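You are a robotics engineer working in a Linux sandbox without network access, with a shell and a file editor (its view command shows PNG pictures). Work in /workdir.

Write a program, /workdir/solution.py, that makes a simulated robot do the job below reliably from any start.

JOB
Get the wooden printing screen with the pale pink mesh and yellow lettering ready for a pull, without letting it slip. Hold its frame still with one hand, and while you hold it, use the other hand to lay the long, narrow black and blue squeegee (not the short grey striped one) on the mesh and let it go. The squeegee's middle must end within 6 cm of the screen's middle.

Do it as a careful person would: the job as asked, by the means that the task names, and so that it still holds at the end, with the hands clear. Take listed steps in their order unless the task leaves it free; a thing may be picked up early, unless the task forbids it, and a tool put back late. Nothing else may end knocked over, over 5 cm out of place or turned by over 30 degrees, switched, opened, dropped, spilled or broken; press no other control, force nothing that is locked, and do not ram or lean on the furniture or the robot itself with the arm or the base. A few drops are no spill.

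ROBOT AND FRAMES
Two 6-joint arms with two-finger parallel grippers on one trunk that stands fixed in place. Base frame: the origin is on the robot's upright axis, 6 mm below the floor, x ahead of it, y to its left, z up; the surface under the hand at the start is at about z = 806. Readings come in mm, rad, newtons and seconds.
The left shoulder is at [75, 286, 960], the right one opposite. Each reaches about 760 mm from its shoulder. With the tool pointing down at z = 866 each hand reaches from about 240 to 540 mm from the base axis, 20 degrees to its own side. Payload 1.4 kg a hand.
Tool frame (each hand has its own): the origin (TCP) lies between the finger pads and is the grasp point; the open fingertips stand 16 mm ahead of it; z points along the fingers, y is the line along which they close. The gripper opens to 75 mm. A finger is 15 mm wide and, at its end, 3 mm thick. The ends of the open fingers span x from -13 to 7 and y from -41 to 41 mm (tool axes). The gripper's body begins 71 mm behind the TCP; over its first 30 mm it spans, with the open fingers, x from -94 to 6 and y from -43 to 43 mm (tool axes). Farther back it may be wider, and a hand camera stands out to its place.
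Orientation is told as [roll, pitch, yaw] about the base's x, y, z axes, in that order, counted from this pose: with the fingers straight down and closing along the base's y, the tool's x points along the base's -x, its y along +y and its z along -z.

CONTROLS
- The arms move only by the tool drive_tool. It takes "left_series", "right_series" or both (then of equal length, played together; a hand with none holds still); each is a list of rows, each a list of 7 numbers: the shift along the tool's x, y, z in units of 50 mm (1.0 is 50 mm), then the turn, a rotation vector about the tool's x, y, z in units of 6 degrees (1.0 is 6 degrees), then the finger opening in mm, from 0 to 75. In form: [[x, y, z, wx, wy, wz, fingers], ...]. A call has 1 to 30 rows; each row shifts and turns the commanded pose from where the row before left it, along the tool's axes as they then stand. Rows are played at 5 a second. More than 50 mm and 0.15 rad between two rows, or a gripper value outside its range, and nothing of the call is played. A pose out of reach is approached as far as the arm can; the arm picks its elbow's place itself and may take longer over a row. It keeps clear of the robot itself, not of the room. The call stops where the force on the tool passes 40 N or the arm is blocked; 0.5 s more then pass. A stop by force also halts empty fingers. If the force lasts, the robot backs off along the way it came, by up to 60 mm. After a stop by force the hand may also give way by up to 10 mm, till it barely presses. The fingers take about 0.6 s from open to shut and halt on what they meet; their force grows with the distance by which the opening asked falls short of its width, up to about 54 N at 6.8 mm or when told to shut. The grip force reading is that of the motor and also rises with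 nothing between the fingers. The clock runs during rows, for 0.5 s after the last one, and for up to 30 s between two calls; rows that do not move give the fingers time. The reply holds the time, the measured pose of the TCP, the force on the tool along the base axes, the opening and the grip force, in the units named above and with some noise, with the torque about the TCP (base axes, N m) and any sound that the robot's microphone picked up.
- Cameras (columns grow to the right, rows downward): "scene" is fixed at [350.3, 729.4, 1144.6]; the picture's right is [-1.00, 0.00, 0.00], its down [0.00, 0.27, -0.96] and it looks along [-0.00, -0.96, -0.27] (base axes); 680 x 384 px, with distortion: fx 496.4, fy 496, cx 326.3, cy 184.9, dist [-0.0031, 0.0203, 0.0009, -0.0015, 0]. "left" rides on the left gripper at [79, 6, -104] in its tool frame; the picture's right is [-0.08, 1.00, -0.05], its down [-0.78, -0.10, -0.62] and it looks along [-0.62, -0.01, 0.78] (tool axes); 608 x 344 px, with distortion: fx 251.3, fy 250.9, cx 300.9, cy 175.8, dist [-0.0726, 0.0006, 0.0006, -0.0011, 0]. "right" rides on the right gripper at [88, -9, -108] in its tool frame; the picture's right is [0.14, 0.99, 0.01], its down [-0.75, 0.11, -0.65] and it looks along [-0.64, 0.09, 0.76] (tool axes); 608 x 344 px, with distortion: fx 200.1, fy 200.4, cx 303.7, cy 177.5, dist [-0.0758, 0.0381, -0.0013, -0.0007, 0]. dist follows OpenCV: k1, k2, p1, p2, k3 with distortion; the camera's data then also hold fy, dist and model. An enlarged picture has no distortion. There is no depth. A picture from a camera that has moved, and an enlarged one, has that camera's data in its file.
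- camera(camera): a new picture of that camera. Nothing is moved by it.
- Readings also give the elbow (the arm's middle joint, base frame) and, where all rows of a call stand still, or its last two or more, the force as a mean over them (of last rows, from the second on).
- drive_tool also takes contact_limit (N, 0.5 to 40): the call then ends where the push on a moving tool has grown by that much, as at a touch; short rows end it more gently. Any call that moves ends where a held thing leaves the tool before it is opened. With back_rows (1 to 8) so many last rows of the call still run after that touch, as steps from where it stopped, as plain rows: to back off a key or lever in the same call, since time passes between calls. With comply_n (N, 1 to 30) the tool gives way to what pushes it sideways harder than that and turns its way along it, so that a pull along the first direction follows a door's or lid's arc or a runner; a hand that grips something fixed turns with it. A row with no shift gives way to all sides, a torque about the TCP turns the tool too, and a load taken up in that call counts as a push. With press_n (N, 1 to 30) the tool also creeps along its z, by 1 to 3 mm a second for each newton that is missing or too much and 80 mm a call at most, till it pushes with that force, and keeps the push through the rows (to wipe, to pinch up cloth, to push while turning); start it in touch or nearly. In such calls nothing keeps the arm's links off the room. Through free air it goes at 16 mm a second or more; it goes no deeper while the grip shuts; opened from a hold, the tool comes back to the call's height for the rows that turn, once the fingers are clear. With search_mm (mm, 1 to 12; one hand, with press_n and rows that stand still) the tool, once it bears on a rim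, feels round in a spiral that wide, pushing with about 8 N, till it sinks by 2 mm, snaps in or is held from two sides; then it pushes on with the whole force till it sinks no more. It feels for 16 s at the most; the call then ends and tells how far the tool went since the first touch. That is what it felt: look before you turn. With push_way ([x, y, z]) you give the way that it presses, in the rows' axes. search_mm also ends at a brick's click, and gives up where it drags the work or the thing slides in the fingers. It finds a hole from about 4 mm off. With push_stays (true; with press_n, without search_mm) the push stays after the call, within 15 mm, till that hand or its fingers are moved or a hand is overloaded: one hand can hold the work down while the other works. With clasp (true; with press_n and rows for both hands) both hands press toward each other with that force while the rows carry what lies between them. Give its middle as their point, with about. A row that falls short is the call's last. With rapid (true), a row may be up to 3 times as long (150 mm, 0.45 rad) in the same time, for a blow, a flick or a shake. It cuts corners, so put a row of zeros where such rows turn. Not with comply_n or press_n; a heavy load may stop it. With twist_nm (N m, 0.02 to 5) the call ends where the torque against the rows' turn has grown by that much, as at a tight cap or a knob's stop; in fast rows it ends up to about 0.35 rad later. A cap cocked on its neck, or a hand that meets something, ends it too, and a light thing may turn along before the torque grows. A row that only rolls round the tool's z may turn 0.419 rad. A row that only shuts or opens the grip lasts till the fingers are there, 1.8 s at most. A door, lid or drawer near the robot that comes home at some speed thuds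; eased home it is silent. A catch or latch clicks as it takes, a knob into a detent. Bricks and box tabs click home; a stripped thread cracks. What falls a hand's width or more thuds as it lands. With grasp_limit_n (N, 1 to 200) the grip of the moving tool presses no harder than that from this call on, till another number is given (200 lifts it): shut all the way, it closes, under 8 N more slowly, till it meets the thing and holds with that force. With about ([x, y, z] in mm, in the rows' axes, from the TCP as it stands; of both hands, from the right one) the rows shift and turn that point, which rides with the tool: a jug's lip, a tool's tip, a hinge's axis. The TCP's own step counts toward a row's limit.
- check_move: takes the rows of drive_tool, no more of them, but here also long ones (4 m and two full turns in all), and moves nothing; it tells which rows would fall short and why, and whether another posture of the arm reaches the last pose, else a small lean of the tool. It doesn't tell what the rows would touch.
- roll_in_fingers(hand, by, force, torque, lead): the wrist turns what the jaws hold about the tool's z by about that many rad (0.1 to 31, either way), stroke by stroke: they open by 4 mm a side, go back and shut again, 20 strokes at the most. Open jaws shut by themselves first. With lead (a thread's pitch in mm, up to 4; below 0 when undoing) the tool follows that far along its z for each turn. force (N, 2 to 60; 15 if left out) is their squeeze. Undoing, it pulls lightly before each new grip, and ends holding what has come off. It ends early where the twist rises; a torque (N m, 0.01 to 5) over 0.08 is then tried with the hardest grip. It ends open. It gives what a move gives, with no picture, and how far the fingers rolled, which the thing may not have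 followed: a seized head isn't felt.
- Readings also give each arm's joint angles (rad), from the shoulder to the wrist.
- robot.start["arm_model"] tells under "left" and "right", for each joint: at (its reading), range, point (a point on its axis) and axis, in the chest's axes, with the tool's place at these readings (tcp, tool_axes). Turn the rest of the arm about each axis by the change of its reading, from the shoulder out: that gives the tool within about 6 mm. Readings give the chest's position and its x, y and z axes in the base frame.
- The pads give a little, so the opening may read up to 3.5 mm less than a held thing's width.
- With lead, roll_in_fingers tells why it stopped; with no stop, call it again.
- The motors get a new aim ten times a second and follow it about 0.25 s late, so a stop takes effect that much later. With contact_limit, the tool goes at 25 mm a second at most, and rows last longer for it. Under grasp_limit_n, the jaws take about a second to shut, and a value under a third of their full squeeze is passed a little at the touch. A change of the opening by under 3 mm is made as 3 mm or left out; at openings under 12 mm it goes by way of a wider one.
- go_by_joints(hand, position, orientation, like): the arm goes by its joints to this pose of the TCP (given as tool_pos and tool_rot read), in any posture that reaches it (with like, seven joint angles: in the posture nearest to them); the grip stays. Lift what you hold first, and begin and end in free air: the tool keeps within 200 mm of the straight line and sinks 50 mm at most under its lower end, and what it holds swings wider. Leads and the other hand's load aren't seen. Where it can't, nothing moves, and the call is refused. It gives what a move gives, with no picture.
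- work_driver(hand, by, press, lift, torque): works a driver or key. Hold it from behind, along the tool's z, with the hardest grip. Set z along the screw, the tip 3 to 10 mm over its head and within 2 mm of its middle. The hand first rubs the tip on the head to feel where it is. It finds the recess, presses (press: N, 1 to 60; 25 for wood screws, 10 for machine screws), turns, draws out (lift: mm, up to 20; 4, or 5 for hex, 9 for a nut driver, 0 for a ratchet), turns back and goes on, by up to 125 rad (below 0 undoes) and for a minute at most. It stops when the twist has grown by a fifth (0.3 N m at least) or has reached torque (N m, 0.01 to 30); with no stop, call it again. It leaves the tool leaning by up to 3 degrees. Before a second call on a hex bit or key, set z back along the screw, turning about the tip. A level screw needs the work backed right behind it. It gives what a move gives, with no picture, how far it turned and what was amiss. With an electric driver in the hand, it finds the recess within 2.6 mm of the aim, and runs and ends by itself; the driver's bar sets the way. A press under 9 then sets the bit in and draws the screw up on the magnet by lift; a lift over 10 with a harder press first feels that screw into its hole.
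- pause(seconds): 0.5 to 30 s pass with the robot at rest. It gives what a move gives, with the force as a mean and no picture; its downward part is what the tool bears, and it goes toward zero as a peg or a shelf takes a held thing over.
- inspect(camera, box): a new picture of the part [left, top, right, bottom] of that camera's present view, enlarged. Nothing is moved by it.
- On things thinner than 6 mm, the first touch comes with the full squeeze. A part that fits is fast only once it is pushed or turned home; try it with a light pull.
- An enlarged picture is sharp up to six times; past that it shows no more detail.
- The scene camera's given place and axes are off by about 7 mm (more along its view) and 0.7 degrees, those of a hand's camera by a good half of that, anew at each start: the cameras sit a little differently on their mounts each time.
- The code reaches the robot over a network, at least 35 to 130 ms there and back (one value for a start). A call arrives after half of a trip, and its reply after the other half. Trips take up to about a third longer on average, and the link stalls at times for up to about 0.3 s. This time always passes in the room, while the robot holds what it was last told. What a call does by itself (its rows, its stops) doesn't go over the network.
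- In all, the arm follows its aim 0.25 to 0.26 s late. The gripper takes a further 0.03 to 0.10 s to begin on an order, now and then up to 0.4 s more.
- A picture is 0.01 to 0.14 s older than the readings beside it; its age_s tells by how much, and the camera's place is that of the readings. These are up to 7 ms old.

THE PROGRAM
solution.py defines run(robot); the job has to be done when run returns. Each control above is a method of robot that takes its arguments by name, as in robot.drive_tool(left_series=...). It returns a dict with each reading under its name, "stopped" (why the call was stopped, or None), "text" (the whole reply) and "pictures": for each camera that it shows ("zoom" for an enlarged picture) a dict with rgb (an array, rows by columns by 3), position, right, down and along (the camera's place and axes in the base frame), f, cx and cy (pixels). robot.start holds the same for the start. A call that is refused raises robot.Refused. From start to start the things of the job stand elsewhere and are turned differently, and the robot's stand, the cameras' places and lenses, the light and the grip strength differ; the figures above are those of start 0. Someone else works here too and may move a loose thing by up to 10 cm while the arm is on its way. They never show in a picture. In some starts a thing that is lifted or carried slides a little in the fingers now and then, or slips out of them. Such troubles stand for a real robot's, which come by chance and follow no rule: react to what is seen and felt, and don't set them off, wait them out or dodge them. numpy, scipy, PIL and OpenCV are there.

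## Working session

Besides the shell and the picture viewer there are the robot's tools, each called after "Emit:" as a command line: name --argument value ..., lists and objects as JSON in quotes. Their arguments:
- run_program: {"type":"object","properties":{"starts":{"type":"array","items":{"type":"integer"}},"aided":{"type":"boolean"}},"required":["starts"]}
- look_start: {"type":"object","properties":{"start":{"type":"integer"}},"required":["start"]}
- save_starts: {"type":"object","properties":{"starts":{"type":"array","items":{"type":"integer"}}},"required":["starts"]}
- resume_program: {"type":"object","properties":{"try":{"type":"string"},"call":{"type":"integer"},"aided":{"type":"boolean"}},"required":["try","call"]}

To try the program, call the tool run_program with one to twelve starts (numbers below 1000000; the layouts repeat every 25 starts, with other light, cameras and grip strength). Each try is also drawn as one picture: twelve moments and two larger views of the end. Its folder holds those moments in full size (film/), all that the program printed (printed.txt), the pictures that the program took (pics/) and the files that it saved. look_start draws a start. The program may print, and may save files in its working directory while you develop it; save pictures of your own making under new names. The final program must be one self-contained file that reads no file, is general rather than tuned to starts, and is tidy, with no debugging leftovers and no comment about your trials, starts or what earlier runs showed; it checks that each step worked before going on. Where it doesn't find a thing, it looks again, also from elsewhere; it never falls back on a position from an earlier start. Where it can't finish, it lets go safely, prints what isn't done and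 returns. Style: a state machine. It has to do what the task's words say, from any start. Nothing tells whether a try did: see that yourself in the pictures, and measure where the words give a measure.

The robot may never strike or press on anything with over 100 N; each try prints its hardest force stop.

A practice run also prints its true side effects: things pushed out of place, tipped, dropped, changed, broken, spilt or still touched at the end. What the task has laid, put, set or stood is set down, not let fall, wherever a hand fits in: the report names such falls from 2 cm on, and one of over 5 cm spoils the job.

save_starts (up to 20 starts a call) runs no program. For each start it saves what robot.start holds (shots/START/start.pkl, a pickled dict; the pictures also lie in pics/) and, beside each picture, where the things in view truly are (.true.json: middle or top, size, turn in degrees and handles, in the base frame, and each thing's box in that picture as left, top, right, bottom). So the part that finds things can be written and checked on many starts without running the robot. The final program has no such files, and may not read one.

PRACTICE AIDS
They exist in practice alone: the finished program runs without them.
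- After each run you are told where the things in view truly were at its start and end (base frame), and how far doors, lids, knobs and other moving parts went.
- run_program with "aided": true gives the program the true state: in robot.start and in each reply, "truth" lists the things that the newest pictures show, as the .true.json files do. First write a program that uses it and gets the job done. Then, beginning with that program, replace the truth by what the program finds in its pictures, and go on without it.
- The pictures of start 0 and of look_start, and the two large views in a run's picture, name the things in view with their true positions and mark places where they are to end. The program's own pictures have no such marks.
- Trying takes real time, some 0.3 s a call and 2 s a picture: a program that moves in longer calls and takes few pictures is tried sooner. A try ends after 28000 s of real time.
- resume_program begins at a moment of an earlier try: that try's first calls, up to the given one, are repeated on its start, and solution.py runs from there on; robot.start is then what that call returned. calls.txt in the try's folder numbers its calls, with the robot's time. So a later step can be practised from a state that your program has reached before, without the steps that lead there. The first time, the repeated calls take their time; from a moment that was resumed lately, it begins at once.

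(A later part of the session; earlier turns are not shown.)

```bash
cd /workdir && ls && ls runs && wc -l src/* && cat build.sh && cat src/a_geometry.py src/d_hand.py
```

```text
build.sh
dev
pics
runs
shots
solution.py
src
start0
003_start5
004_start5
005_start0
005_start17
005_start3
006_start22
006_start3
006_start9
  100 src/a_geometry.py
  308 src/b_vision.py
  212 src/c_plan.py
  118 src/d_hand.py
  316 src/e_job.py
   73 src/z_dev.py
 1127 total
#!/bin/bash
cd /workdir; cat src/[a-e]_*.py > solution.py; [ "$1" = dev ] && cat src/z_dev.py >> solution.py; python3 -c "import solution"; rm -rf __pycache__
"""Hold a printing screen's frame with the right hand and lay the long squeegee on its mesh with the left.

Lengths are in mm and angles in radians. A pose is a 4 x 4 matrix in the base frame; most helpers
also take stacks of poses. A thing's own origin is the middle of its underside, with x along its length.
"""
from collections import Counter, namedtuple
from itertools import product

import cv2
import numpy as np
from scipy.ndimage import gaussian_filter1d
from scipy.spatial.transform import Rotation

DEG = np.pi / 180
UP = np.array([0.0, 0.0, 1.0])
DOWNWARD = np.diag([-1.0, 1.0, -1.0, 1.0])  # the tool with its fingers straight down

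TABLE_Z = 800.0  # nominal; the cameras and the fingertips find the real height
# The frame's corners, anticlockwise. It is a little wider at the end where the bead of ink lies.
FRAME_OUTER = np.array([[186.0, 135.5], [-184.5, 134.0], [-187.0, -119.0], [187.0, -135.5]])
FRAME_INNER = np.array([[161.0, 109.5], [-159.0, 108.0], [-160.0, -98.5], [161.0, -110.5]])
BAR_HEIGHT = 25.0
SQUEEGEE_HALF = np.array([117.5, 26.0])
SQUEEGEE_HEIGHT = 21.5
OPEN = 75.0


# ---------------------------------------------------------------- geometry

def shift(offset):
    offset = np.asarray(offset, float)
    pose = np.tile(np.eye(4), offset.shape[:-1] + (1, 1))
    pose[..., :3, 3] = offset
    return pose


def turn(rotation_vector):
    vector = np.asarray(rotation_vector, float)
    pose = shift(np.zeros_like(vector))
    pose[..., :3, :3] = Rotation.from_rotvec(vector).as_matrix()
    return pose


def xyz(x=0.0, y=0.0, z=0.0):
    return np.stack(np.broadcast_arrays(x, y, z), -1).astype(float)


def turn_about(point, rotation_vector):
    return shift(point) @ turn(rotation_vector) @ shift(-np.asarray(point))


def place_of(pose):
    return pose[..., :3, 3]


def rotation_of(pose):
    return Rotation.from_matrix(pose[..., :3, :3]).as_rotvec()


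def heading_of(pose):
    return np.arctan2(pose[..., 1, 0] - pose[..., 0, 1], pose[..., 0, 0] + pose[..., 1, 1])


def tilt_of(pose):
    return np.arccos(np.clip(pose[..., 2, 2], -1, 1))


def lying(place, heading):
    return shift(place) @ turn(xyz(z=heading))


def raised(pose, height):
    return shift(xyz(z=height)) @ pose


def inverse(pose):
    return np.linalg.inv(pose)


def carry(pose, points):
    """The points (n x 3), given in the pose's axes, in the axes that the pose is given in."""
    return np.asarray(points) @ np.swapaxes(pose[..., :3, :3], -1, -2) + pose[..., None, :3, 3]


def length(vector):
    return np.linalg.norm(vector, axis=-1)


def unit(vector):
    return vector / np.maximum(length(vector), 1e-9)[..., None]


def dot(a, b):
    return np.sum(a * b, -1)


def wrap(angle, period=2 * np.pi):
    return (angle + period / 2) % period - period / 2


# ---------------------------------------------------------------- driving the robot

class Link:
    """The robot's controls, with the newest value of each reading."""

    def __init__(self, robot):
        self.robot, self.readings = robot, dict(robot.start)

    def call(self, control, **arguments):
        reply = getattr(self.robot, control)(**arguments)
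        self.readings.update(reply)
        return reply

    def picture(self, camera):
        """A picture taken with the arms at rest, and fresh readings to go with it."""
        self.call("pause", seconds=0.5)
        return self.call("camera", camera=camera)["pictures"][camera]


class Hand(Arm):
    """One arm with its gripper and camera."""

    def __init__(self, link, side):
        self.robot, self.side, self.opening = link, side, OPEN
        picture = link.readings["pictures"][side]
        self.gains = colour_gains(picture["rgb"])
        self.mount = inverse(self.read_pose) @ camera_pose(picture)
        self.mount_errors = []  # where the camera shows the open fingertips, less where they are, in tool axes
        super().__init__(link.readings["arm_model"][side], np.array(link.readings["chest position"]),
                         place_of(self.mount))

    def reading(self, name):
        return self.robot.readings[f"{self.side}_{name}"]

    @property
    def read_pose(self):
        axes = turn(Rotation.from_euler("xyz", self.reading("tool_rot")).as_rotvec())
        return shift(self.reading("tool_pos")) @ axes @ DOWNWARD

    @property
    def pose(self):
        return turn_about(self.reading("tool_pos"), self.skew) @ self.read_pose

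    @property
    def height(self):
        return self.reading("tool_pos")[2]

    @property
    def width(self):
        return self.reading("grip_width")

    def holds(self, widths):
        return self.opening == 0 and widths[0] < self.width < widths[1]

    def distance_to(self, goal):
        return length(place_of(goal) - place_of(self.pose))

    def _way(self, start, goal, speed):
        """Poses a row apart from start to goal, easing in and out and bending inward where the reach ends."""
        ends = np.array([start, goal])
        headings = self.heading(ends)
        leans = rotation_of(turn(xyz(z=-headings)) @ ends @ DOWNWARD)[:, :2]
        first, last = np.c_[place_of(ends), leans, headings, np.clip(self.posture(ends).slack, -2, 16)]
        count = int(max(length((last - first)[:3]) / (speed / 5), length((last - first)[3:6]) / 0.08)) + 1
        blend = first + (last - first) * (1 - np.cos(np.pi * np.arange(1, count + 1) / count))[:, None] / 2
        poses = lying(blend[:, :3], blend[:, 5]) @ turn(blend[:, 3:6] * (1, 1, 0)) @ DOWNWARD
        return [self.within_reach(pose, slack - 0.1) for pose, slack in zip(poses, blend[:, 6])]

    def _drive(self, rows, **options):
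        return self.robot.call("drive_tool", **{f"{self.side}_series": rows}, **options)["stopped"] is None

    def _stand(self, rows, **options):
        return self._drive([[0.0] * 6 + [self.opening]] * rows, **options)

    def move(self, goal, speed=130.0, **options):
        """Go to the pose. False if a touch or anything else stopped the hand on its way."""
        poses = self.as_read(np.array([self.pose] + self._way(self.pose, goal, speed)))
        steps = inverse(poses[:-1]) @ poses[1:]
        shifts = place_of(steps) / np.maximum(length(place_of(steps)) * 1.02, 50)[:, None]
        rows = np.c_[shifts, rotation_of(steps) / (6 * DEG), np.full(len(steps), self.opening)]
        return all(self._drive(part.tolist(), **options) for part in np.array_split(rows, (len(rows) + 29) // 30))

    def settle(self, goal, within, tries=3, **options):
        """Go to the pose and take up what the soft joints leave short of it. Gives the distance that remains."""
        for _ in range(tries):
            if self.distance_to(goal) < within and length(rotation_of(inverse(goal) @ self.pose)) < 1.5 * DEG:
                break
            self.move(goal, speed=70, **options)
        return self.distance_to(goal)

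    def rise_to(self, height):
        if self.height < height - 8:
            self.settle(self.within_reach(raised(self.pose, height - self.height), 4), 8, tries=2)

    def touch_down(self, distance):
        """Sink till the hand bears lightly on what lies about that far below it."""
        down = -self.pose[2, :3]
        self._stand(int(np.clip(distance / 3 + 6, 6, 20)), press_n=3, push_way=down.tolist())

    def grip(self, opening, **options):
        self.opening = opening
        self._stand(4, **options)

    def view(self, other):
        """A new picture from this hand's camera, its mounting checked by the fingertips, with the hands masked."""
        picture = self.robot.picture(self.side)
        if self.width > OPEN - 1:
            tips = fit(FINGERTIPS, View(picture, self.gains, self.mount, np.zeros(3)), np.eye(4),
                       Spread(5, 5, 0.1 * DEG, 0.1 * DEG), np.zeros(3), np.zeros(6))
            if tips.support > 0.7:
                self.mount_errors.append(place_of(tips.pose))
        error = np.median(self.mount_errors or [np.zeros(3)], 0)
        view = View(picture, self.gains, self.pose @ shift(-error) @ self.mount, place_of(self.pose))
        view.hide_own_hand(self.pose, self.width)
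        view.hide_balls(other.balls(other.pose), Arm.RADII)
        return view
```

```bash
cd /workdir && cat src/e_job.py src/z_dev.py
```

```text
# ---------------------------------------------------------------- the job

BAR_WIDTHS, SQUEEGEE_WIDTHS = (15, 31), (43, 59)  # openings at which the fingers have hold of each
GUARD = {"contact_limit": 18}  # above the joints' friction
WORK_MIDDLE = lying((450, 0, TABLE_Z), 0)
LOOKOUTS = [(330, 220, 1000), (400, 400, 980), (420, 150, 980), (250, 300, 1000)]  # y is toward the hand's own side
GOAL_DISTANCE = 54.0  # between the middles, with room for the cameras' error


def levelled(pose, pivot):
    """The pose of a thing known to lie flat, with its seeming tilt taken as the camera's; and that correction."""
    correction = turn_about(pivot, np.cross(pose[:3, 2], UP))
    return lying(place_of(correction @ pose), heading_of(correction @ pose)), correction


def moved_by(pose, other):
    """The most that a thing's middle or ends differ between two poses, seen from above."""
    marks = xyz([-100, 0, 100])
    return length((carry(pose, marks) - carry(other, marks))[:, :2]).max()


class Job:
    """A state machine: each state is a method that gives the next state, or None at the end."""

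    MOST_VISITS = 9

    def __init__(self, robot):
        self.robot, self.refused = Link(robot), robot.Refused
        self.scene_gains = colour_gains(robot.start["pictures"]["scene"]["rgb"])
        self.holder, self.layer = Hand(self.robot, "right"), Hand(self.robot, "left")
        self.screen = self.squeegee = self.plan = None
        self.trouble = None

    def run(self):
        state, visits = self.find_screen, Counter()
        while state:
            visits[state] += 1
            if visits[state] > self.MOST_VISITS:
                state = self.fail(f"the step '{state.__name__.replace('_', ' ')}' keeps going wrong")
            try:
                state = state()
            except self.refused as refusal:
                state = None if self.trouble else self.fail(f"the robot refused a call ({refusal})")
        print(f"Not done: the squeegee was not laid in the middle of the held screen, as {self.trouble}."
              if self.trouble else "Done: the squeegee lies in the middle of the mesh and both hands are clear.")

    def fail(self, trouble):
        self.trouble = trouble
        return self.give_up

    # ------------------------------------------------------------ looking

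    def hand_view(self, hand):
        return hand.view(self.layer if hand is self.holder else self.holder)

    def scene_view(self):
        picture = self.robot.picture("scene")
        view = View(picture, self.scene_gains, camera_pose(picture), np.array(picture["position"]))
        for hand in (self.holder, self.layer):
            view.hide_balls(hand.balls(hand.pose), Arm.RADII)
        return view

    def go_to_lookout(self, hand, index=0):
        x, y, z = LOOKOUTS[index]
        hand.rise_to(TABLE_Z + LOOK_HEIGHT)
        hand.move(hand.within_reach(shift((x, y * np.sign(hand.base[1]), z)) @ turn(xyz(y=-10 * DEG)) @ DOWNWARD, 12))

    def see_screen(self, view, hand, guess, flat, heading, least=20):
        """The screen's pose in this view, or None. A good sighting also levels the view and its hand's axes."""
        sighting = locate(SCREEN, view, guess, Spread(flat, 20, (6 if hand else 1.5) * DEG, heading), view.pivot)
        if sighting.support < 0.62 or sighting.count < least:
            return None
        screen, correction = levelled(sighting.pose, view.pivot)
        view.pose = correction @ view.pose
        if hand:
            hand.skew = rotation_of(correction @ turn(hand.skew))
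        return screen

    def see_screen_again(self, view, hand):
        return self.see_screen(view, hand, self.screen, 45, 9 * DEG, least=28)

    def see_squeegee(self, view, guess, flat, heading):
        """The loose squeegee's pose in this view, or None. It is taken to lie flat unless it is over a bar."""
        guess = lying((*place_of(guess)[:2], place_of(self.screen)[2]), heading_of(guess))
        sighting = locate(SQUEEGEE, view, guess, Spread(flat, 18, 4 * DEG, heading), view.pivot)
        squeegee, _ = levelled(sighting.pose, view.pivot)
        if self.rests_on_frame(sighting.pose):
            guess = lying((*place_of(sighting.pose)[:2], place_of(guess)[2] + 14), heading_of(sighting.pose))
            sighting = locate(SQUEEGEE, view, guess, Spread(45, 20, 22 * DEG, np.pi), place_of(guess))
            squeegee = sighting.pose if self.rests_on_frame(sighting.pose) else levelled(sighting.pose, place_of(guess))[0]
        return squeegee if sighting.support > 0.74 and sighting.count > 18 else None

    def rests_on_frame(self, squeegee):
        body = xyz(*grid(np.linspace(-1, 1, 21) * SQUEEGEE_HALF[0], (-22, 0, 22)))
        return gap_to_bars(self.screen, carry(squeegee, body)).min() < 0

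    def see_squeegee_in_hand(self, view):
        """Update the squeegee's pose and the plan's grip by how it sits in the fingers now."""
        tool = self.layer.pose
        self.squeegee = tool @ inverse(self.plan.grip)
        sighting = locate(SQUEEGEE, view, self.squeegee, Spread(12, 8, 20 * DEG, 6 * DEG), carry(tool, [PINCH])[0])
        if sighting.support > 0.74 and sighting.count > 12:
            self.squeegee = sighting.pose
            self.plan = self.plan._replace(grip=inverse(sighting.pose) @ tool)

    def replan(self):
        """Choose anew all that isn't yet in a hand. False if nothing can be reached."""
        holder, layer = self.holder, self.layer
        holds = only(self.plan.hold) if holder.holds(BAR_WIDTHS) else frame_holds(holder, self.screen)
        grips = only(self.plan.grip) if layer.holds(SQUEEGEE_WIDTHS) else squeegee_grips(layer, self.squeegee, self.screen)
        plan = best_plan(holder, layer, self.screen, self.squeegee, holds, grips, mesh_spots(layer, self.screen))
        self.plan = plan or self.plan
        return plan is not None

    # ------------------------------------------------------------ states

    def find_screen(self):
        for lookout in (None, *range(len(LOOKOUTS)), None):
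            hand = None if lookout is None else self.holder
            if hand:
                self.go_to_lookout(self.layer)
                self.go_to_lookout(hand, lookout)
            view = self.hand_view(hand) if hand else self.scene_view()
            screen = self.see_screen(view, hand, shift(xyz(y=-100)) @ WORK_MIDDLE, 290, np.pi, least=50)
            if screen is not None and has_pale_mesh(view, screen):
                self.screen = screen
                return self.find_squeegee
        return self.fail("the screen is nowhere to be seen")

    def find_squeegee(self):
        for lookout in (*range(len(LOOKOUTS)), None):
            hand = None if lookout is None else self.layer
            if hand:
                self.go_to_lookout(hand, lookout)
            view = self.hand_view(hand) if hand else self.scene_view()
            self.see_screen_again(view, hand)
            self.squeegee = self.see_squeegee(view, shift(xyz(y=130)) @ WORK_MIDDLE, 360, np.pi)
            if self.squeegee is not None:
                return self.reach_for_squeegee if self.holder.holds(BAR_WIDTHS) else self.reach_for_frame
        return self.fail("the squeegee is nowhere to be seen")

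    def reach_for_frame(self):
        """Bring the open fingers down astride a bar in steps, looking before each: the screen may get moved."""
        hand = self.holder
        if not self.replan():
            return self.fail("the hands can't reach both things")
        hand.rise_to(place_of(self.screen)[2] + LOOK_HEIGHT)
        hand.move(hand.within_reach(raised(self.screen @ self.plan.hold, LOOK_HEIGHT), 10))
        for height in (HOVER_HEIGHT, 0):
            screen = self.see_screen(self.hand_view(hand), hand, self.screen, 125, 35 * DEG)
            if screen is None:
                self.go_to_lookout(hand)
                return self.find_screen
            moved, self.screen = moved_by(screen, self.screen), screen
            hold = screen @ self.plan.hold
            if moved > (50 if height else 25) or hand.slack(hold, HOVER_HEIGHT) < 4:
                return self.reach_for_frame
            hand.settle(raised(hold, HOVER_HEIGHT), 4)
        return self.grip_frame if hand.settle(hold, 2, **GUARD) < 7 else self.reach_for_frame

    def grip_frame(self):
        """Centre the fingers on the bar, so that shutting them doesn't drag the screen."""
        hand = self.holder
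        screen = self.see_screen(self.hand_view(hand), hand, self.screen, 25, 6 * DEG, least=14)
        if screen is None or hand.distance_to(screen @ self.plan.hold) > 15:
            return self.reach_for_frame
        self.screen = screen
        hand.settle(screen @ self.plan.hold, 1)
        hand.grip(0, grasp_limit_n=16)
        if hand.holds(BAR_WIDTHS):
            return self.reach_for_squeegee
        hand.grip(OPEN)
        return self.reach_for_frame

    def reach_for_squeegee(self):
        """Bring the open fingers down astride the squeegee in steps, looking before each."""
        hand = self.layer
        if not self.replan():
            return self.fail("the squeegee is out of reach")
        hand.rise_to(place_of(self.screen)[2] + LOOK_HEIGHT)
        hand.move(hand.within_reach(raised(self.squeegee @ self.plan.grip, LOOK_HEIGHT), 10))
        for height in (HOVER_HEIGHT, 0):
            view = self.hand_view(hand)
            self.see_screen_again(view, hand)
            squeegee = self.see_squeegee(view, self.squeegee, 125, np.pi)
            if squeegee is None:
                return self.find_squeegee
            moved, self.squeegee = moved_by(squeegee, self.squeegee), squeegee
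            grip = squeegee @ self.plan.grip
            if moved > (45 if height else 25) or hand.slack(grip, HOVER_HEIGHT) < 0:
                return self.reach_for_squeegee
            hand.settle(raised(grip, HOVER_HEIGHT), 3.5)
        hand.move(raised(grip, 28), **GUARD)
        return self.grip_squeegee if hand.settle(raised(grip, 8), 3.5, **GUARD) < 9 else self.reach_for_squeegee

    def grip_squeegee(self):
        hand = self.layer
        squeegee = self.see_squeegee(self.hand_view(hand), self.squeegee, 40, 20 * DEG)
        if squeegee is None or moved_by(squeegee, self.squeegee) > 18:
            return self.reach_for_squeegee
        self.squeegee = squeegee
        if self.rests_on_frame(squeegee):
            hand.settle(raised(squeegee @ self.plan.grip, -3), 2.5, **GUARD)
        else:
            hand.touch_down(10)
        hand.grip(0)
        if hand.holds(SQUEEGEE_WIDTHS):
            return self.lift
        hand.grip(OPEN)
        return self.reach_for_squeegee

    def lift(self):
        hand = self.layer
        beside_plan = place_of(inverse(self.squeegee) @ hand.pose) - place_of(self.plan.grip)
        self.plan = self.plan._replace(grip=shift(beside_plan * (1, 0, 0)) @ self.plan.grip)
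        hand.settle(raised(hand.pose, CARRY_HEIGHT), 6, tries=2)
        return self.bring_over_mesh

    def bring_over_mesh(self):
        """Carry the squeegee low over the frame to its spot; again, till a picture shows it over the spot."""
        hand = self.layer
        view = self.hand_view(hand)
        if not hand.holds(SQUEEGEE_WIDTHS):
            return self.recover_squeegee
        screen = self.see_screen_again(view, hand)
        if screen is not None and hand.distance_to(screen) < 160:
            self.screen = screen
        self.see_squeegee_in_hand(view)
        now = inverse(self.screen) @ self.squeegee
        if moved_by(now, self.plan.spot) < 20 and tilt_of(inverse(self.plan.spot) @ now) < 7 * DEG \
                and hand.slack(self.screen @ self.plan.spot @ self.plan.grip) > 0:
            return self.lay_down
        if not self.replan():
            return self.fail("the middle of the screen is out of reach")
        over = raised(self.screen @ self.plan.spot @ self.plan.grip, CARRY_HEIGHT)
        hand.rise_to(hand.height + CARRY_HEIGHT - 5 - lowest_point(now))
        hand.move(over, speed=90)
        return self.bring_over_mesh

    def lay_down(self):
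        hand = self.layer
        goal = self.screen @ self.plan.spot @ self.plan.grip
        for height in (36, 22, 10):
            hand.settle(raised(goal, height), 6, tries=2, **GUARD)
            if not hand.holds(SQUEEGEE_WIDTHS):
                return self.recover_squeegee
        hand.touch_down(hand.height - place_of(goal)[2])
        if hand.height - place_of(goal)[2] > 13:
            hand.rise_to(place_of(goal)[2] + CARRY_HEIGHT)
            return self.bring_over_mesh
        return self.let_squeegee_go

    def let_squeegee_go(self):
        hand = self.layer
        hand.grip(OPEN)
        if hand.width < SQUEEGEE_WIDTHS[1]:
            return self.let_squeegee_go
        hand.rise_to(hand.height + HOVER_HEIGHT)
        if self.holder.holds(BAR_WIDTHS):
            return self.check_result
        self.holder.grip(OPEN)
        self.go_to_lookout(self.holder)
        return self.find_screen

    def check_result(self):
        """Measure the squeegee against the screen in one picture, while the frame is still held."""
        hand = self.layer
        hand.move(hand.within_reach(raised(hand.pose, LOOK_HEIGHT - 20), 10))
        for lookout in (None, 2, 0):
            if lookout is not None:
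                self.go_to_lookout(hand, lookout)
            view = self.hand_view(hand)
            screen = self.see_screen_again(view, hand)
            if screen is None:
                continue
            self.screen = screen
            self.squeegee = self.see_squeegee(view, screen @ self.plan.spot, 100, np.pi)
            if self.squeegee is not None:
                spot = inverse(screen) @ self.squeegee
                print(f"The squeegee's middle is {length(place_of(spot)[:2]):.0f} mm from the screen's.")
                in_place = length(place_of(spot)[:2]) < GOAL_DISTANCE and room_on_mesh(spot) > -3
                return self.let_frame_go if in_place else self.reach_for_squeegee
        return self.find_squeegee

    def recover_squeegee(self):
        """The squeegee has left the fingers: look for it below the hand."""
        hand = self.layer
        below = hand.pose
        hand.rise_to(hand.height + HOVER_HEIGHT)
        hand.grip(OPEN)
        hand.rise_to(place_of(self.screen)[2] + LOOK_HEIGHT + 40)
        view = self.hand_view(hand)
        self.see_screen_again(view, hand)
        self.squeegee = self.see_squeegee(view, below @ inverse(self.plan.grip), 150, np.pi)
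        return self.find_squeegee if self.squeegee is None else self.reach_for_squeegee

    def let_frame_go(self):
        self.go_to_lookout(self.layer)
        self.holder.grip(OPEN)
        if self.holder.width < 2 * BAR_WIDTHS[1] and not self.trouble:
            return self.let_frame_go
        self.holder.rise_to(TABLE_Z + LOOK_HEIGHT + 40)
        self.scene_view()
        return None

    def give_up(self):
        """Set the squeegee down if it is in the fingers, then clear the hands."""
        hand = self.layer
        if hand.opening == 0 and hand.width > 10:
            hand.touch_down(hand.height - place_of(self.screen)[2])
        hand.grip(OPEN)
        return self.let_frame_go


def run(robot):
    Job(robot).run()


# ---- development log
import pickle as _pk, time as _time
np.set_printoptions(precision=1, suppress=True, linewidth=170)
_run, _locate, _init = run, locate, View.__init__
_LOG, _ST = [], {'truth': {}, 'n': 0}
def _vinit(self, picture, gains, pose, pivot):
    _init(self, picture, gains, pose, pivot); self.src = (picture, gains)
View.__init__ = _vinit
def locate(shape, view, guess, spread, pivot):
    t = _time.process_time(); s = _locate(shape, view, guess, spread, pivot)
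    name = 'S' if shape is SCREEN else 'Q'
    tr = _ST['truth'].get('peach printing screen' if name == 'S' else 'long squeegee'); e = place_of(s.pose)
    if tr:
        T = lying(tr['centre'], (tr['yaw'] + 90 * (name == 'S')) * DEG)
        e = f"err {carry(s.pose, [[0, 0, tr['size'][2] / 2]])[0] - place_of(T)} {wrap(heading_of(s.pose) - heading_of(T)) / DEG:.1f} truetilt {tr['tilt']}"
    print(f"  L{len(_LOG)} {_ST['cam']} {name} sup {s.support:.2f} n {s.count:.0f} {e} tilt {np.cross(s.pose[:3, 2], UP)[:2] / DEG} t{_time.process_time() - t:.1f}")
    _LOG.append(dict(name=name, cam=_ST['cam'], src=view.src, pose=view.pose, vpivot=view.pivot, pivot=pivot, mask=np.packbits(np.isnan(view.measures[..., 0])), guess=guess,
                     spread=tuple(spread), res=tuple(s), truth=dict(_ST['truth']), read=_ST['read'], state=_ST.get('state')))
    return s
class _Rec:
    def __init__(self, r): self.r, self.start, self.Refused = r, r.start, r.Refused
    def __getattr__(self, k):
        def f(**a):
            r = getattr(self.r, k)(**a); _ST['n'] += 1
            for x in r.get('truth') or []:
                o = _ST['truth'].get(x['name'])
                if o and 'yaw' in x and 'yaw' in o and (o['centre'], o['yaw'], o['tilt']) != (x['centre'], x['yaw'], x['tilt']): print('  TRUE', x['name'][:5], x['centre'], x['yaw'], x['tilt'], x['foot_top_z'])
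                _ST['truth'][x['name']] = x
            if k in ('camera', 'inspect'): _ST['cam'] = a['camera']; _ST['read'] = {q: v for q, v in r.items() if q not in ('pictures', 'truth', 'text')}
            odd = [l for l in r['text'].split('\n') if not l.startswith(('left_', 'right_', 'clock', 'chest', 'left joints', 'right joints'))]
            if odd and k not in ('camera', 'inspect'): print(f"  #{_ST['n']}", ' | '.join(odd).replace('; the commanded pose now lies on the row\'s line, as far along as the tool got', '').replace('the force on the tool changed by as much as was asked', 'TOUCH')[:330])
            return r
        return f
def _trace(name):
    f = getattr(Job, name)
    def g(self):
        _ST['state'] = name; print(f"{name} #{_ST['n']} t{self.robot.readings['clock']:.0f} w {self.layer.width} {self.holder.width}")
        r = f(self)
        if name == 'let_frame_go': print('  mount', [(len(h.mount_errors), np.median(h.mount_errors or [np.zeros(3)], 0), h.skew / DEG) for h in (self.layer, self.holder)])
        return r
    g.__name__ = name; setattr(Job, name, g)
_names = list(vars(Job))
for _n in _names[_names.index('find_screen'):_names.index('give_up') + 1]: _trace(_n)
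_replan, _move, _touch, _inh = Job.replan, Hand.move, Hand.touch_down, Job.see_squeegee_in_hand
def _r(self):
    ok = _replan(self); p = self.plan
    if ok:
        T = self.screen @ p.spot @ p.grip
        print(f"  PLAN hold {place_of(p.hold)[:2].round()} h{self.holder.heading(self.screen @ p.hold) / DEG:.0f}| grip s{carry(p.grip,[PINCH])[0,0]:.0f} l{-np.arcsin(p.grip[2,0])/DEG:.0f} h{self.layer.heading(self.squeegee@p.grip)/DEG:.0f}->{self.layer.heading(T)/DEG:.0f}| off {place_of(p.spot)[:2]} skew {wrap(heading_of(p.spot),np.pi)/DEG:.0f} roll {tilt_of(p.spot)/DEG:.0f} room {room_on_mesh(p.spot):.0f} slack {self.layer.slack(T,45):.0f}")
    return ok
def _m(self, goal, *a, **k):
    d = place_of(goal) - place_of(self.pose); ok = _move(self, goal, *a, **k)
    print('    mv', self.side[0], d, 'err', place_of(self.pose) - place_of(goal), rotation_of(self.pose @ inverse(goal)) / DEG, 'F', self.reading('contact_force')); return ok
def _t(self, *a, **k):
    p = place_of(self.pose); r = _touch(self, *a, **k); print('  touch', place_of(self.pose) - p, self.reading('contact_force')); return r
def _i(self, *a):
    g = self.plan.grip; r = _inh(self, *a); n = self.plan.grip
    print('  inhand pinch', carry(g, [PINCH])[0], '->', carry(n, [PINCH])[0], 'rot', rotation_of(g @ inverse(n)) / DEG); return r
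Job.replan, Hand.move, Hand.touch_down, Job.see_squeegee_in_hand = _r, _m, _t, _i
def run(robot):
    import sys
    _out = sys.stdout; sys.stdout = open('trace.txt', 'w')
    try: _run2(robot)
    finally:
        sys.stdout.close(); sys.stdout = _out
        t = open('trace.txt').read().strip().split('\n')
        print(len([l for l in t if l[0].islower()]), 'states;', ' '.join(l for l in t if l[0].isupper()))
def _run2(robot):
    for x in robot.start.get('truth') or []: _ST['truth'][x['name']] = x
    try: _run(_Rec(robot))
    finally: _pk.dump(_LOG, open('log.pkl', 'wb'))
```

```bash
cd /workdir && cat src/b_vision.py
```

```text
# ---------------------------------------------------------------- what the things look like

YELLOW, BLUE, DARK, LIGHT = range(4)  # colour measures; each is higher inside an edge than outside it
Edge = namedtuple("Edge", "middle half face other_face measure crease")
Probe = namedtuple("Probe", "inside beside beside_too measure")
Shape = namedtuple("Shape", "edges probes solids")


def columns(rows):
    return type(rows[0])(*map(np.array, zip(*rows)))


def edge_pieces(a, b, piece, *traits):
    count = int(round(length(b - a) / piece))
    return [Edge(a + (b - a) * (i + 0.5) / count, (b - a) * 0.4 / count, *traits) for i in range(count)]


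def prism_edges(outline, sweep, measure, piece, hollow=False, creases=False):
    """The edges, cut in pieces, of an outline (anticlockwise about the sweep) swept into a prism."""
    following = np.roll(outline, -1, 0)
    faces = unit(np.cross(following - outline, sweep)) * (-1 if hollow else 1)
    edges = []
    for a, b, face, face_before in zip(outline, following, faces, np.roll(faces, 1, 0)):
        edges += edge_pieces(a, b, piece, -unit(sweep), face, measure, False)
        edges += edge_pieces(a + sweep, b + sweep, piece, unit(sweep), face, measure, creases)
        if not hollow:
            edges += edge_pieces(a, a + sweep, piece, face, face_before, measure, False)
    return edges


def sides(corners):
    """Each side of an anticlockwise outline on the table: its start, its end and its outward normal."""
    starts = xyz(*corners.T)
    ends = np.roll(starts, -1, 0)
    return starts, ends, unit(np.cross(ends - starts, UP))


def screen_shape():
    """A frame of yellow wood, lighter on top than at its sides, round a pink mesh with ink and a yellow print."""
    top = UP * BAR_HEIGHT
    edges = prism_edges(xyz(*FRAME_OUTER.T, 1), top - UP, YELLOW, 22, creases=True)
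    edges += prism_edges(xyz(*FRAME_INNER.T, 1), top - UP, YELLOW, 22, hollow=True, creases=True)
    probes = []
    for corners, sign in ((FRAME_OUTER, 1), (FRAME_INNER, -1)):
        for start, end, out in zip(*sides(corners)):
            away = sign * out
            for share in np.linspace(0.12, 0.88, int(length(end - start) / 60) + 1):
                foot = start + share * (end - start)
                probes += [Probe(foot + top - 10 * away, foot + top + 12 * away, foot + 12 * away, YELLOW),
                           Probe(foot + top - 10 * away, foot + 0.6 * top, foot + 0.3 * top, LIGHT)]
    probes += [Probe((150, y, 3), (122, y, 1), (122, y, 1), YELLOW) for y in (-60, 0, 60)]
    probes += [Probe((78, y, 1), (-78, y, 1), (-78, -y, 1), YELLOW) for y in (20, 50)]
    bars = np.stack([*sides(FRAME_OUTER)[:2], *sides(FRAME_INNER)[:2]], 1)
    bars = np.sort(bars, 1)
    solids = np.stack([bars[:, 1], bars[:, 2] + top], 1)
    return Shape(columns(edges), columns(probes), solids)


def squeegee_shape():
    """A black handle along the -y side and a thinner blue blade along the +y side."""
    (end, side), top, joint, low, high = SQUEEGEE_HALF, SQUEEGEE_HEIGHT, -0.5, 7.0, 15.0
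    handle = [(-side, 3), (3 - side, 0), (joint - 3, 0), (joint, 5),
              (joint, top - 5), (joint - 3, top), (3 - side, top), (-side, top - 3)]
    blade = [(joint, low), (side, low), (side, high), (joint, high)]
    edges = []
    for outline, measure in ((handle, DARK), (blade, BLUE)):
        edges += prism_edges(xyz(-end, *np.transpose(outline)), xyz(2 * end), measure, 13)
    probes = []
    for x in np.linspace(15 - end, end - 15, 9):
        probes += [Probe((x, 17, high), (x, side + 10, 0), (x, side + 10, high), BLUE),
                   Probe((x, 14, high), (x, -14, top), (x, -14, top), BLUE),
                   Probe((x, -16, top), (x, -side - 11, 0), (x, -side - 11, top), DARK)]
    for sign, (y, z, measure) in product((1, -1), ((10, high, BLUE), (20, high, BLUE), (-14, top, DARK))):
        beyond = sign * (end + 13)
        probes.append(Probe((sign * (end - 11), y, z), (beyond, y, 0), (beyond, y, z), measure))
    solids = [[(-end, 1 - side, 1), (end, joint - 1, top - 1)], [(-end, joint - 3, low), (end, side, high)]]
    return Shape(columns(edges), columns(probes), np.array(solids))


# A finger's outline as its hand's camera sees it, drawn on the plane of the fingers' backs:
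# at each z, how far it stands out beyond the pad, and what share of the opening it leaves free.
FINGER_BACK = 5.5
FINGER_Z = np.array([-54.0, -26.0, -16.0, -7.0, 2.0, 16.0])
FINGER_THICKNESS = np.array([26.0, 14.0, 9.2, 7.3, 5.6, 3.0])
FINGER_GAP = np.array([0.65, 0.73, 0.78, 0.833, 0.895, 1.0])


def fingertips_shape():
    """The dark outline of the open fingers' ends, in tool axes."""
    outer = xyz(FINGER_BACK, OPEN / 2 + FINGER_THICKNESS[2:], FINGER_Z[2:])
    inner = xyz([FINGER_BACK, -3.5, -10, -22], OPEN / 2, [16, 14.8, 12.5, 3])
    edges = []
    for mirror in (xyz(1, 1, 1), xyz(1, -1, 1)):
        for line, out in ((outer, xyz(y=0.01)), (inner, xyz(y=-0.01)), ([outer[-1], inner[0]], xyz(z=0.01))):
            for a, b in zip(line, line[1:]):
                edges += edge_pieces(a * mirror, b * mirror, 4, xyz(1) + out * mirror, xyz(-1), DARK, False)
    return Shape(columns(edges), None, np.empty((0, 2, 3)))


SCREEN, SQUEEGEE, FINGERTIPS = screen_shape(), squeegee_shape(), fingertips_shape()


# ---------------------------------------------------------------- finding them in a picture

def colour_gains(rgb):
    """Gains that take a camera's colour cast out; the room and the table are mostly grey."""
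    pixels = cv2.blur(rgb, (5, 5)).reshape(-1, 3).astype(float)
    pixels = pixels[(pixels.mean(1) >= np.median(pixels)) & (pixels.max(1) < 250)] + 1
    if len(pixels) < 100:
        return np.ones(3)
    cast = np.median(pixels / pixels.mean(1, keepdims=True), 0)
    return cast.max() / cast


def camera_pose(picture):
    pose = shift(picture["position"])
    axes = np.transpose([picture["right"], picture["down"], picture["along"]])
    pose[:3, :3] = Rotation.from_matrix(axes).as_matrix()
    return pose


class View:
    """A picture as colour measures (1 is a clear contrast, NaN is hidden), with its camera's pose."""

    def __init__(self, picture, gains, pose, pivot):
        self.pose, self.pivot = pose, pivot  # an error in the camera's axes turns it about the pivot
        self.focal = np.array([picture["f"], picture.get("fy", picture["f"])], np.float32)
        self.centre = np.array([picture["cx"], picture["cy"]], np.float32)
        self.lens = [float(k) for k in picture.get("dist", np.zeros(5))]
        rgb = np.minimum(picture["rgb"] * gains, 255).astype(np.float32)
        self.rgb = rgb / max(float(np.percentile(rgb.mean(2), 90)), 1.0)
        red, green, blue = np.moveaxis(self.rgb, 2, 0)
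        light = self.rgb.mean(2)
        self.measures = np.dstack([((red + green) / 2 - blue) / 0.09, np.maximum(blue - red, 0) / 0.09,
                                   -np.minimum(light, 0.7) / 0.2, light / 0.15])
        self.rays, self.widest = self._rays()

    def _bulge(self, squared):
        k1, k2, _, _, k3 = self.lens
        return 1 + squared * (k1 + squared * (k2 + squared * k3))

    def _rays(self):
        """Each pixel's line of sight in the base frame, and the widest slope that the lens shows."""
        slopes = np.linspace(0, 5, 500)
        bent = np.maximum.accumulate(slopes * self._bulge(slopes ** 2))
        last = np.argmax(bent) + 1
        rows, cols = np.indices(self.rgb.shape[:2])
        flat = (np.dstack([cols, rows]) - self.centre) / self.focal
        slope = np.interp(length(flat), bent[:last], slopes[:last])
        rays = unit(np.dstack([unit(flat) * slope[..., None], np.ones_like(slope)]))
        return (rays @ self.pose[:3, :3].T).astype(np.float32), float(slope.max())

    def hide_balls(self, centres, radii):
        for offset, radius in zip(centres - place_of(self.pose), radii):
            if length(offset) > radius:
                self.measures[self.rays @ offset.astype(np.float32) > np.sqrt(offset @ offset - radius ** 2)] = np.nan

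    def hide_own_hand(self, tool, opening, margin=5.0):
        eye, rays = place_of(inverse(tool) @ self.pose), self.rays @ tool[:3, :3]
        hit = eye + rays * ((FINGER_BACK - eye[0]) / np.minimum(rays[..., :1], -1e-6))
        y, z = np.abs(hit[..., 1]), hit[..., 2]
        within = y < opening / 2 + np.interp(z, FINGER_Z, FINGER_THICKNESS) + margin
        finger = (y > opening / 2 * np.interp(z, FINGER_Z, FINGER_GAP) - margin) & (z < FINGER_Z[-1] + margin)
        self.measures[within & (finger | (z < FINGER_Z[0]))] = np.nan

    def project(self, points):
        """Pixels of points in the base frame; those out of the lens's sight land far off the picture."""
        local = (points - place_of(self.pose).astype(points.dtype)) @ self.pose[:3, :3].astype(points.dtype)
        depth = np.maximum(local[..., 2], 1.0)
        x, y = local[..., 0] / depth, local[..., 1] / depth
        squared = x * x + y * y
        bulge, (p1, p2) = self._bulge(squared), self.lens[2:4]
        pixels = np.stack([x * bulge + 2 * p1 * x * y + p2 * (squared + 2 * x * x),
                           y * bulge + 2 * p2 * x * y + p1 * (squared + 2 * y * y)], -1) * self.focal + self.centre
        pixels[squared > self.widest ** 2] = -1000
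        return pixels


def sample(image, pixels):
    """The image's values at a 2-D array of pixels; NaN off the picture."""
    return cv2.remap(image, pixels.astype(np.float32), None, cv2.INTER_LINEAR, borderValue=(np.nan,) * 4)


Spread = namedtuple("Spread", "flat height tilt heading")  # how far a pose may be off a guess
Sighting = namedtuple("Sighting", "pose support count")  # the share of edges in sight that were found; how many


def steps_of(spread):
    return np.array([spread.flat, spread.flat, spread.height, spread.tilt, spread.tilt, spread.heading])


def varied(pose, change, pivot):
    """The pose turned about its own z, shifted, then tilted about the pivot."""
    return (turn_about(pivot, change[..., 3:] * (1, 1, 0)) @ shift(change[..., :3])
            @ pose @ turn(change[..., 3:] * UP))


def search(shape, view, guess, spread, pivot, keep=6):
    """The few distinct changes of the guess that best put the shape's colours where the picture has them."""
    random = np.random.default_rng(0)
    image = cv2.GaussianBlur(view.measures, (5, 5), 1.2)
    probes, limits = shape.probes, steps_of(spread)
    points = np.concatenate(probes[:3]).astype(np.float32)
    measure = np.tile(probes.measure, 3)

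    def merit(changes):
        pixels = view.project(carry(varied(guess, changes, pivot).astype(np.float32), points))
        inside, beside, beside_too = np.split(sample(image, pixels)[:, np.arange(len(points)), measure], 3, 1)
        contrast = np.tanh(np.maximum(inside - np.minimum(beside, beside_too), -0.3))
        return np.nan_to_num(contrast, nan=0.25).mean(1)

    count = int(np.clip(5 * spread.flat ** 2 * spread.heading / np.pi, 4000, 160000))
    changes = random.uniform(-1, 1, (count, 6)) * limits
    merits = np.concatenate([merit(part) for part in np.array_split(changes, count // 4000)])
    step = np.minimum(limits / 2, steps_of(Spread(14, 5, 2 * DEG + spread.tilt / 8, 6 * DEG)))
    for kept in (300, 200, 150, 100, 70, 50, 40, 40):
        best = np.argsort(-merits)[:kept]
        trials = changes[best, None] + random.normal(size=(kept, 24, 6)) * step * (np.arange(24) > 0)[:, None]
        trials[..., 5] = wrap(trials[..., 5])
        trials = np.clip(trials, -1.2 * limits, 1.2 * limits)
        scores = merit(trials.reshape(-1, 6)).reshape(kept, -1)
        changes, merits = trials[np.arange(kept), scores.argmax(1)], scores.max(1)
        step = step * 0.8
    distinct = []
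    for change in changes[np.argsort(-merits)]:
        spots = carry(varied(guess, change, pivot), probes.inside)
        if all(length(spots - other).max() > 12 for _, other in distinct):
            distinct.append((change, spots))
    return [change for change, _ in distinct[:keep]]


def behind(solids, points, eye):
    """Which points are hidden from the eye by boxes, all in the boxes' axes."""
    sight = eye - points + 1e-9
    hidden = np.zeros(len(points), bool)
    for low, high in solids:
        cuts = np.sort([(low + 0.7 - points) / sight, (high - 0.7 - points) / sight], 0)
        hidden |= np.maximum(cuts[0].max(1), 0) < cuts[1].min(1)
    return hidden


def trace_edges(shape, view, pose, reach):
    """Look across each edge piece in sight, about reach mm each way, for its step of colour.

    Gives the pieces' middles, the pixels where the steps are, the ways across, and the steps' clearness (0 to 1).
    """
    edges, eye = shape.edges, place_of(inverse(pose) @ view.pose)
    sight = eye - edges.middle
    front, other_front = dot(edges.face, sight) > 0, dot(edges.other_face, sight) > 0
    crease = front & other_front & edges.crease
    chosen = ((front != other_front) | crease) & ~behind(shape.solids, edges.middle, eye)
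    outward = np.where(crease[:, None], -edges.face, edges.face + edges.other_face)[chosen]
    measure = np.where(crease, LIGHT, edges.measure)[chosen]
    middle, count = edges.middle[chosen], int(chosen.sum())
    spots = middle[:, None] + edges.half[chosen, None] * np.linspace(-1, 1, 7)[:, None]
    pixels = view.project(carry(pose, spots.reshape(-1, 3))).reshape(count, 7, 2)
    across = unit(pixels[:, -1] - pixels[:, 0])[:, ::-1] * (1, -1)
    across *= np.sign(dot(across, view.project(carry(pose, middle + outward)) - pixels[:, 3]))[:, None]

    offsets = np.arange(-24, 24.1, 0.5)
    grid = pixels[:, :, None] + across[:, None, None] * offsets[:, None]
    values = sample(view.measures, grid.reshape(count, -1, 2))[np.arange(count), :, measure]
    steps = -8 * gaussian_filter1d(values.reshape(count, 7, -1).mean(1), 2.0, order=1, truncate=3)
    window = np.clip(reach * view.focal[0] / length(sight[chosen]), 2, 14)[:, None]
    seen = np.isfinite(steps[:, len(offsets) // 2])
    steps = np.nan_to_num(steps)
    before, after = np.roll(steps, 1, 1), np.roll(steps, -1, 1)
    peaks = np.where((steps >= before) & (steps > after) & (np.abs(offsets) < 1.6 * window), np.maximum(steps, 0), 0)
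    best = np.arange(count), np.argmax(np.minimum(peaks, 2) * np.exp(-0.5 * (offsets / window) ** 2), 1)
    between = (after[best] - before[best]) / np.maximum(2 * steps[best] - before[best] - after[best], 1e-6)
    found = pixels[:, 3] + across * (offsets[best[1]] + np.clip(between, -1, 1) / 4)[:, None]
    clearness = np.clip((peaks[best] - 0.15) / 0.45, 0, 1)
    return middle[seen], found[seen], across[seen], clearness[seen]


def fit(shape, view, guess, spread, pivot, change):
    """Refine a change of the guess till the shape's edges lie on the picture's."""
    stiffness = np.diag((2 / steps_of(spread)) ** 2)
    nudges = np.array([0.1] * 3 + [1e-3] * 3)
    for reach, slack in zip((10, 10, 8, 6, 5, 4, 3, 3, 2, 2), (8, 6, 4, 3, 2.5, 2, 1.5, 1.2, 1, 1)):
        poses = varied(guess, change + np.vstack([np.zeros(6), np.diag(nudges)]), pivot)
        middle, found, across, clearness = trace_edges(shape, view, poses[0], reach)
        if clearness.sum() < 6:
            return Sighting(poses[0], 0.0, 0.0)
        misses = dot(found - view.project(carry(poses, middle)), across)
        slopes = (misses[0] - misses[1:]) / nudges[:, None]
        weights = clearness / (1 + (misses[0] / slack) ** 2) / slack ** 2 * (np.ptp(misses, axis=0) < 20)
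        change = change + np.linalg.solve((slopes * weights) @ slopes.T + stiffness,
                                          (slopes * weights) @ misses[0] - stiffness @ change)
    count = float(clearness @ np.exp(-(misses[0] / 2.5) ** 2))
    return Sighting(varied(guess, change, pivot), count / len(middle), count)


def locate(shape, view, guess, spread, pivot):
    """The best sighting of the shape within the spread of the guess."""
    sightings = [fit(shape, view, guess, spread, pivot, change) for change in search(shape, view, guess, spread, pivot)]
    return max(sightings, key=lambda sighting: sighting.count * (sighting.support - 0.3))


def has_pale_mesh(view, screen):
    """Whether what lies within this frame is pale, which tells the screen from one with a deep colour."""
    x, y = np.meshgrid(np.linspace(-130, 110, 13), np.linspace(-70, 70, 8))
    pixels = view.project(carry(screen, xyz(x, y, 1).reshape(-1, 3)))[None]
    colours = sample(view.rgb, pixels)[np.isfinite(sample(view.measures, pixels)[..., 0])]
    pale = (colours.min(1) > 0.68 * colours.max(1)) & (colours.mean(1) > 0.35)
    return len(colours) > 10 and pale.mean() > 0.6
```

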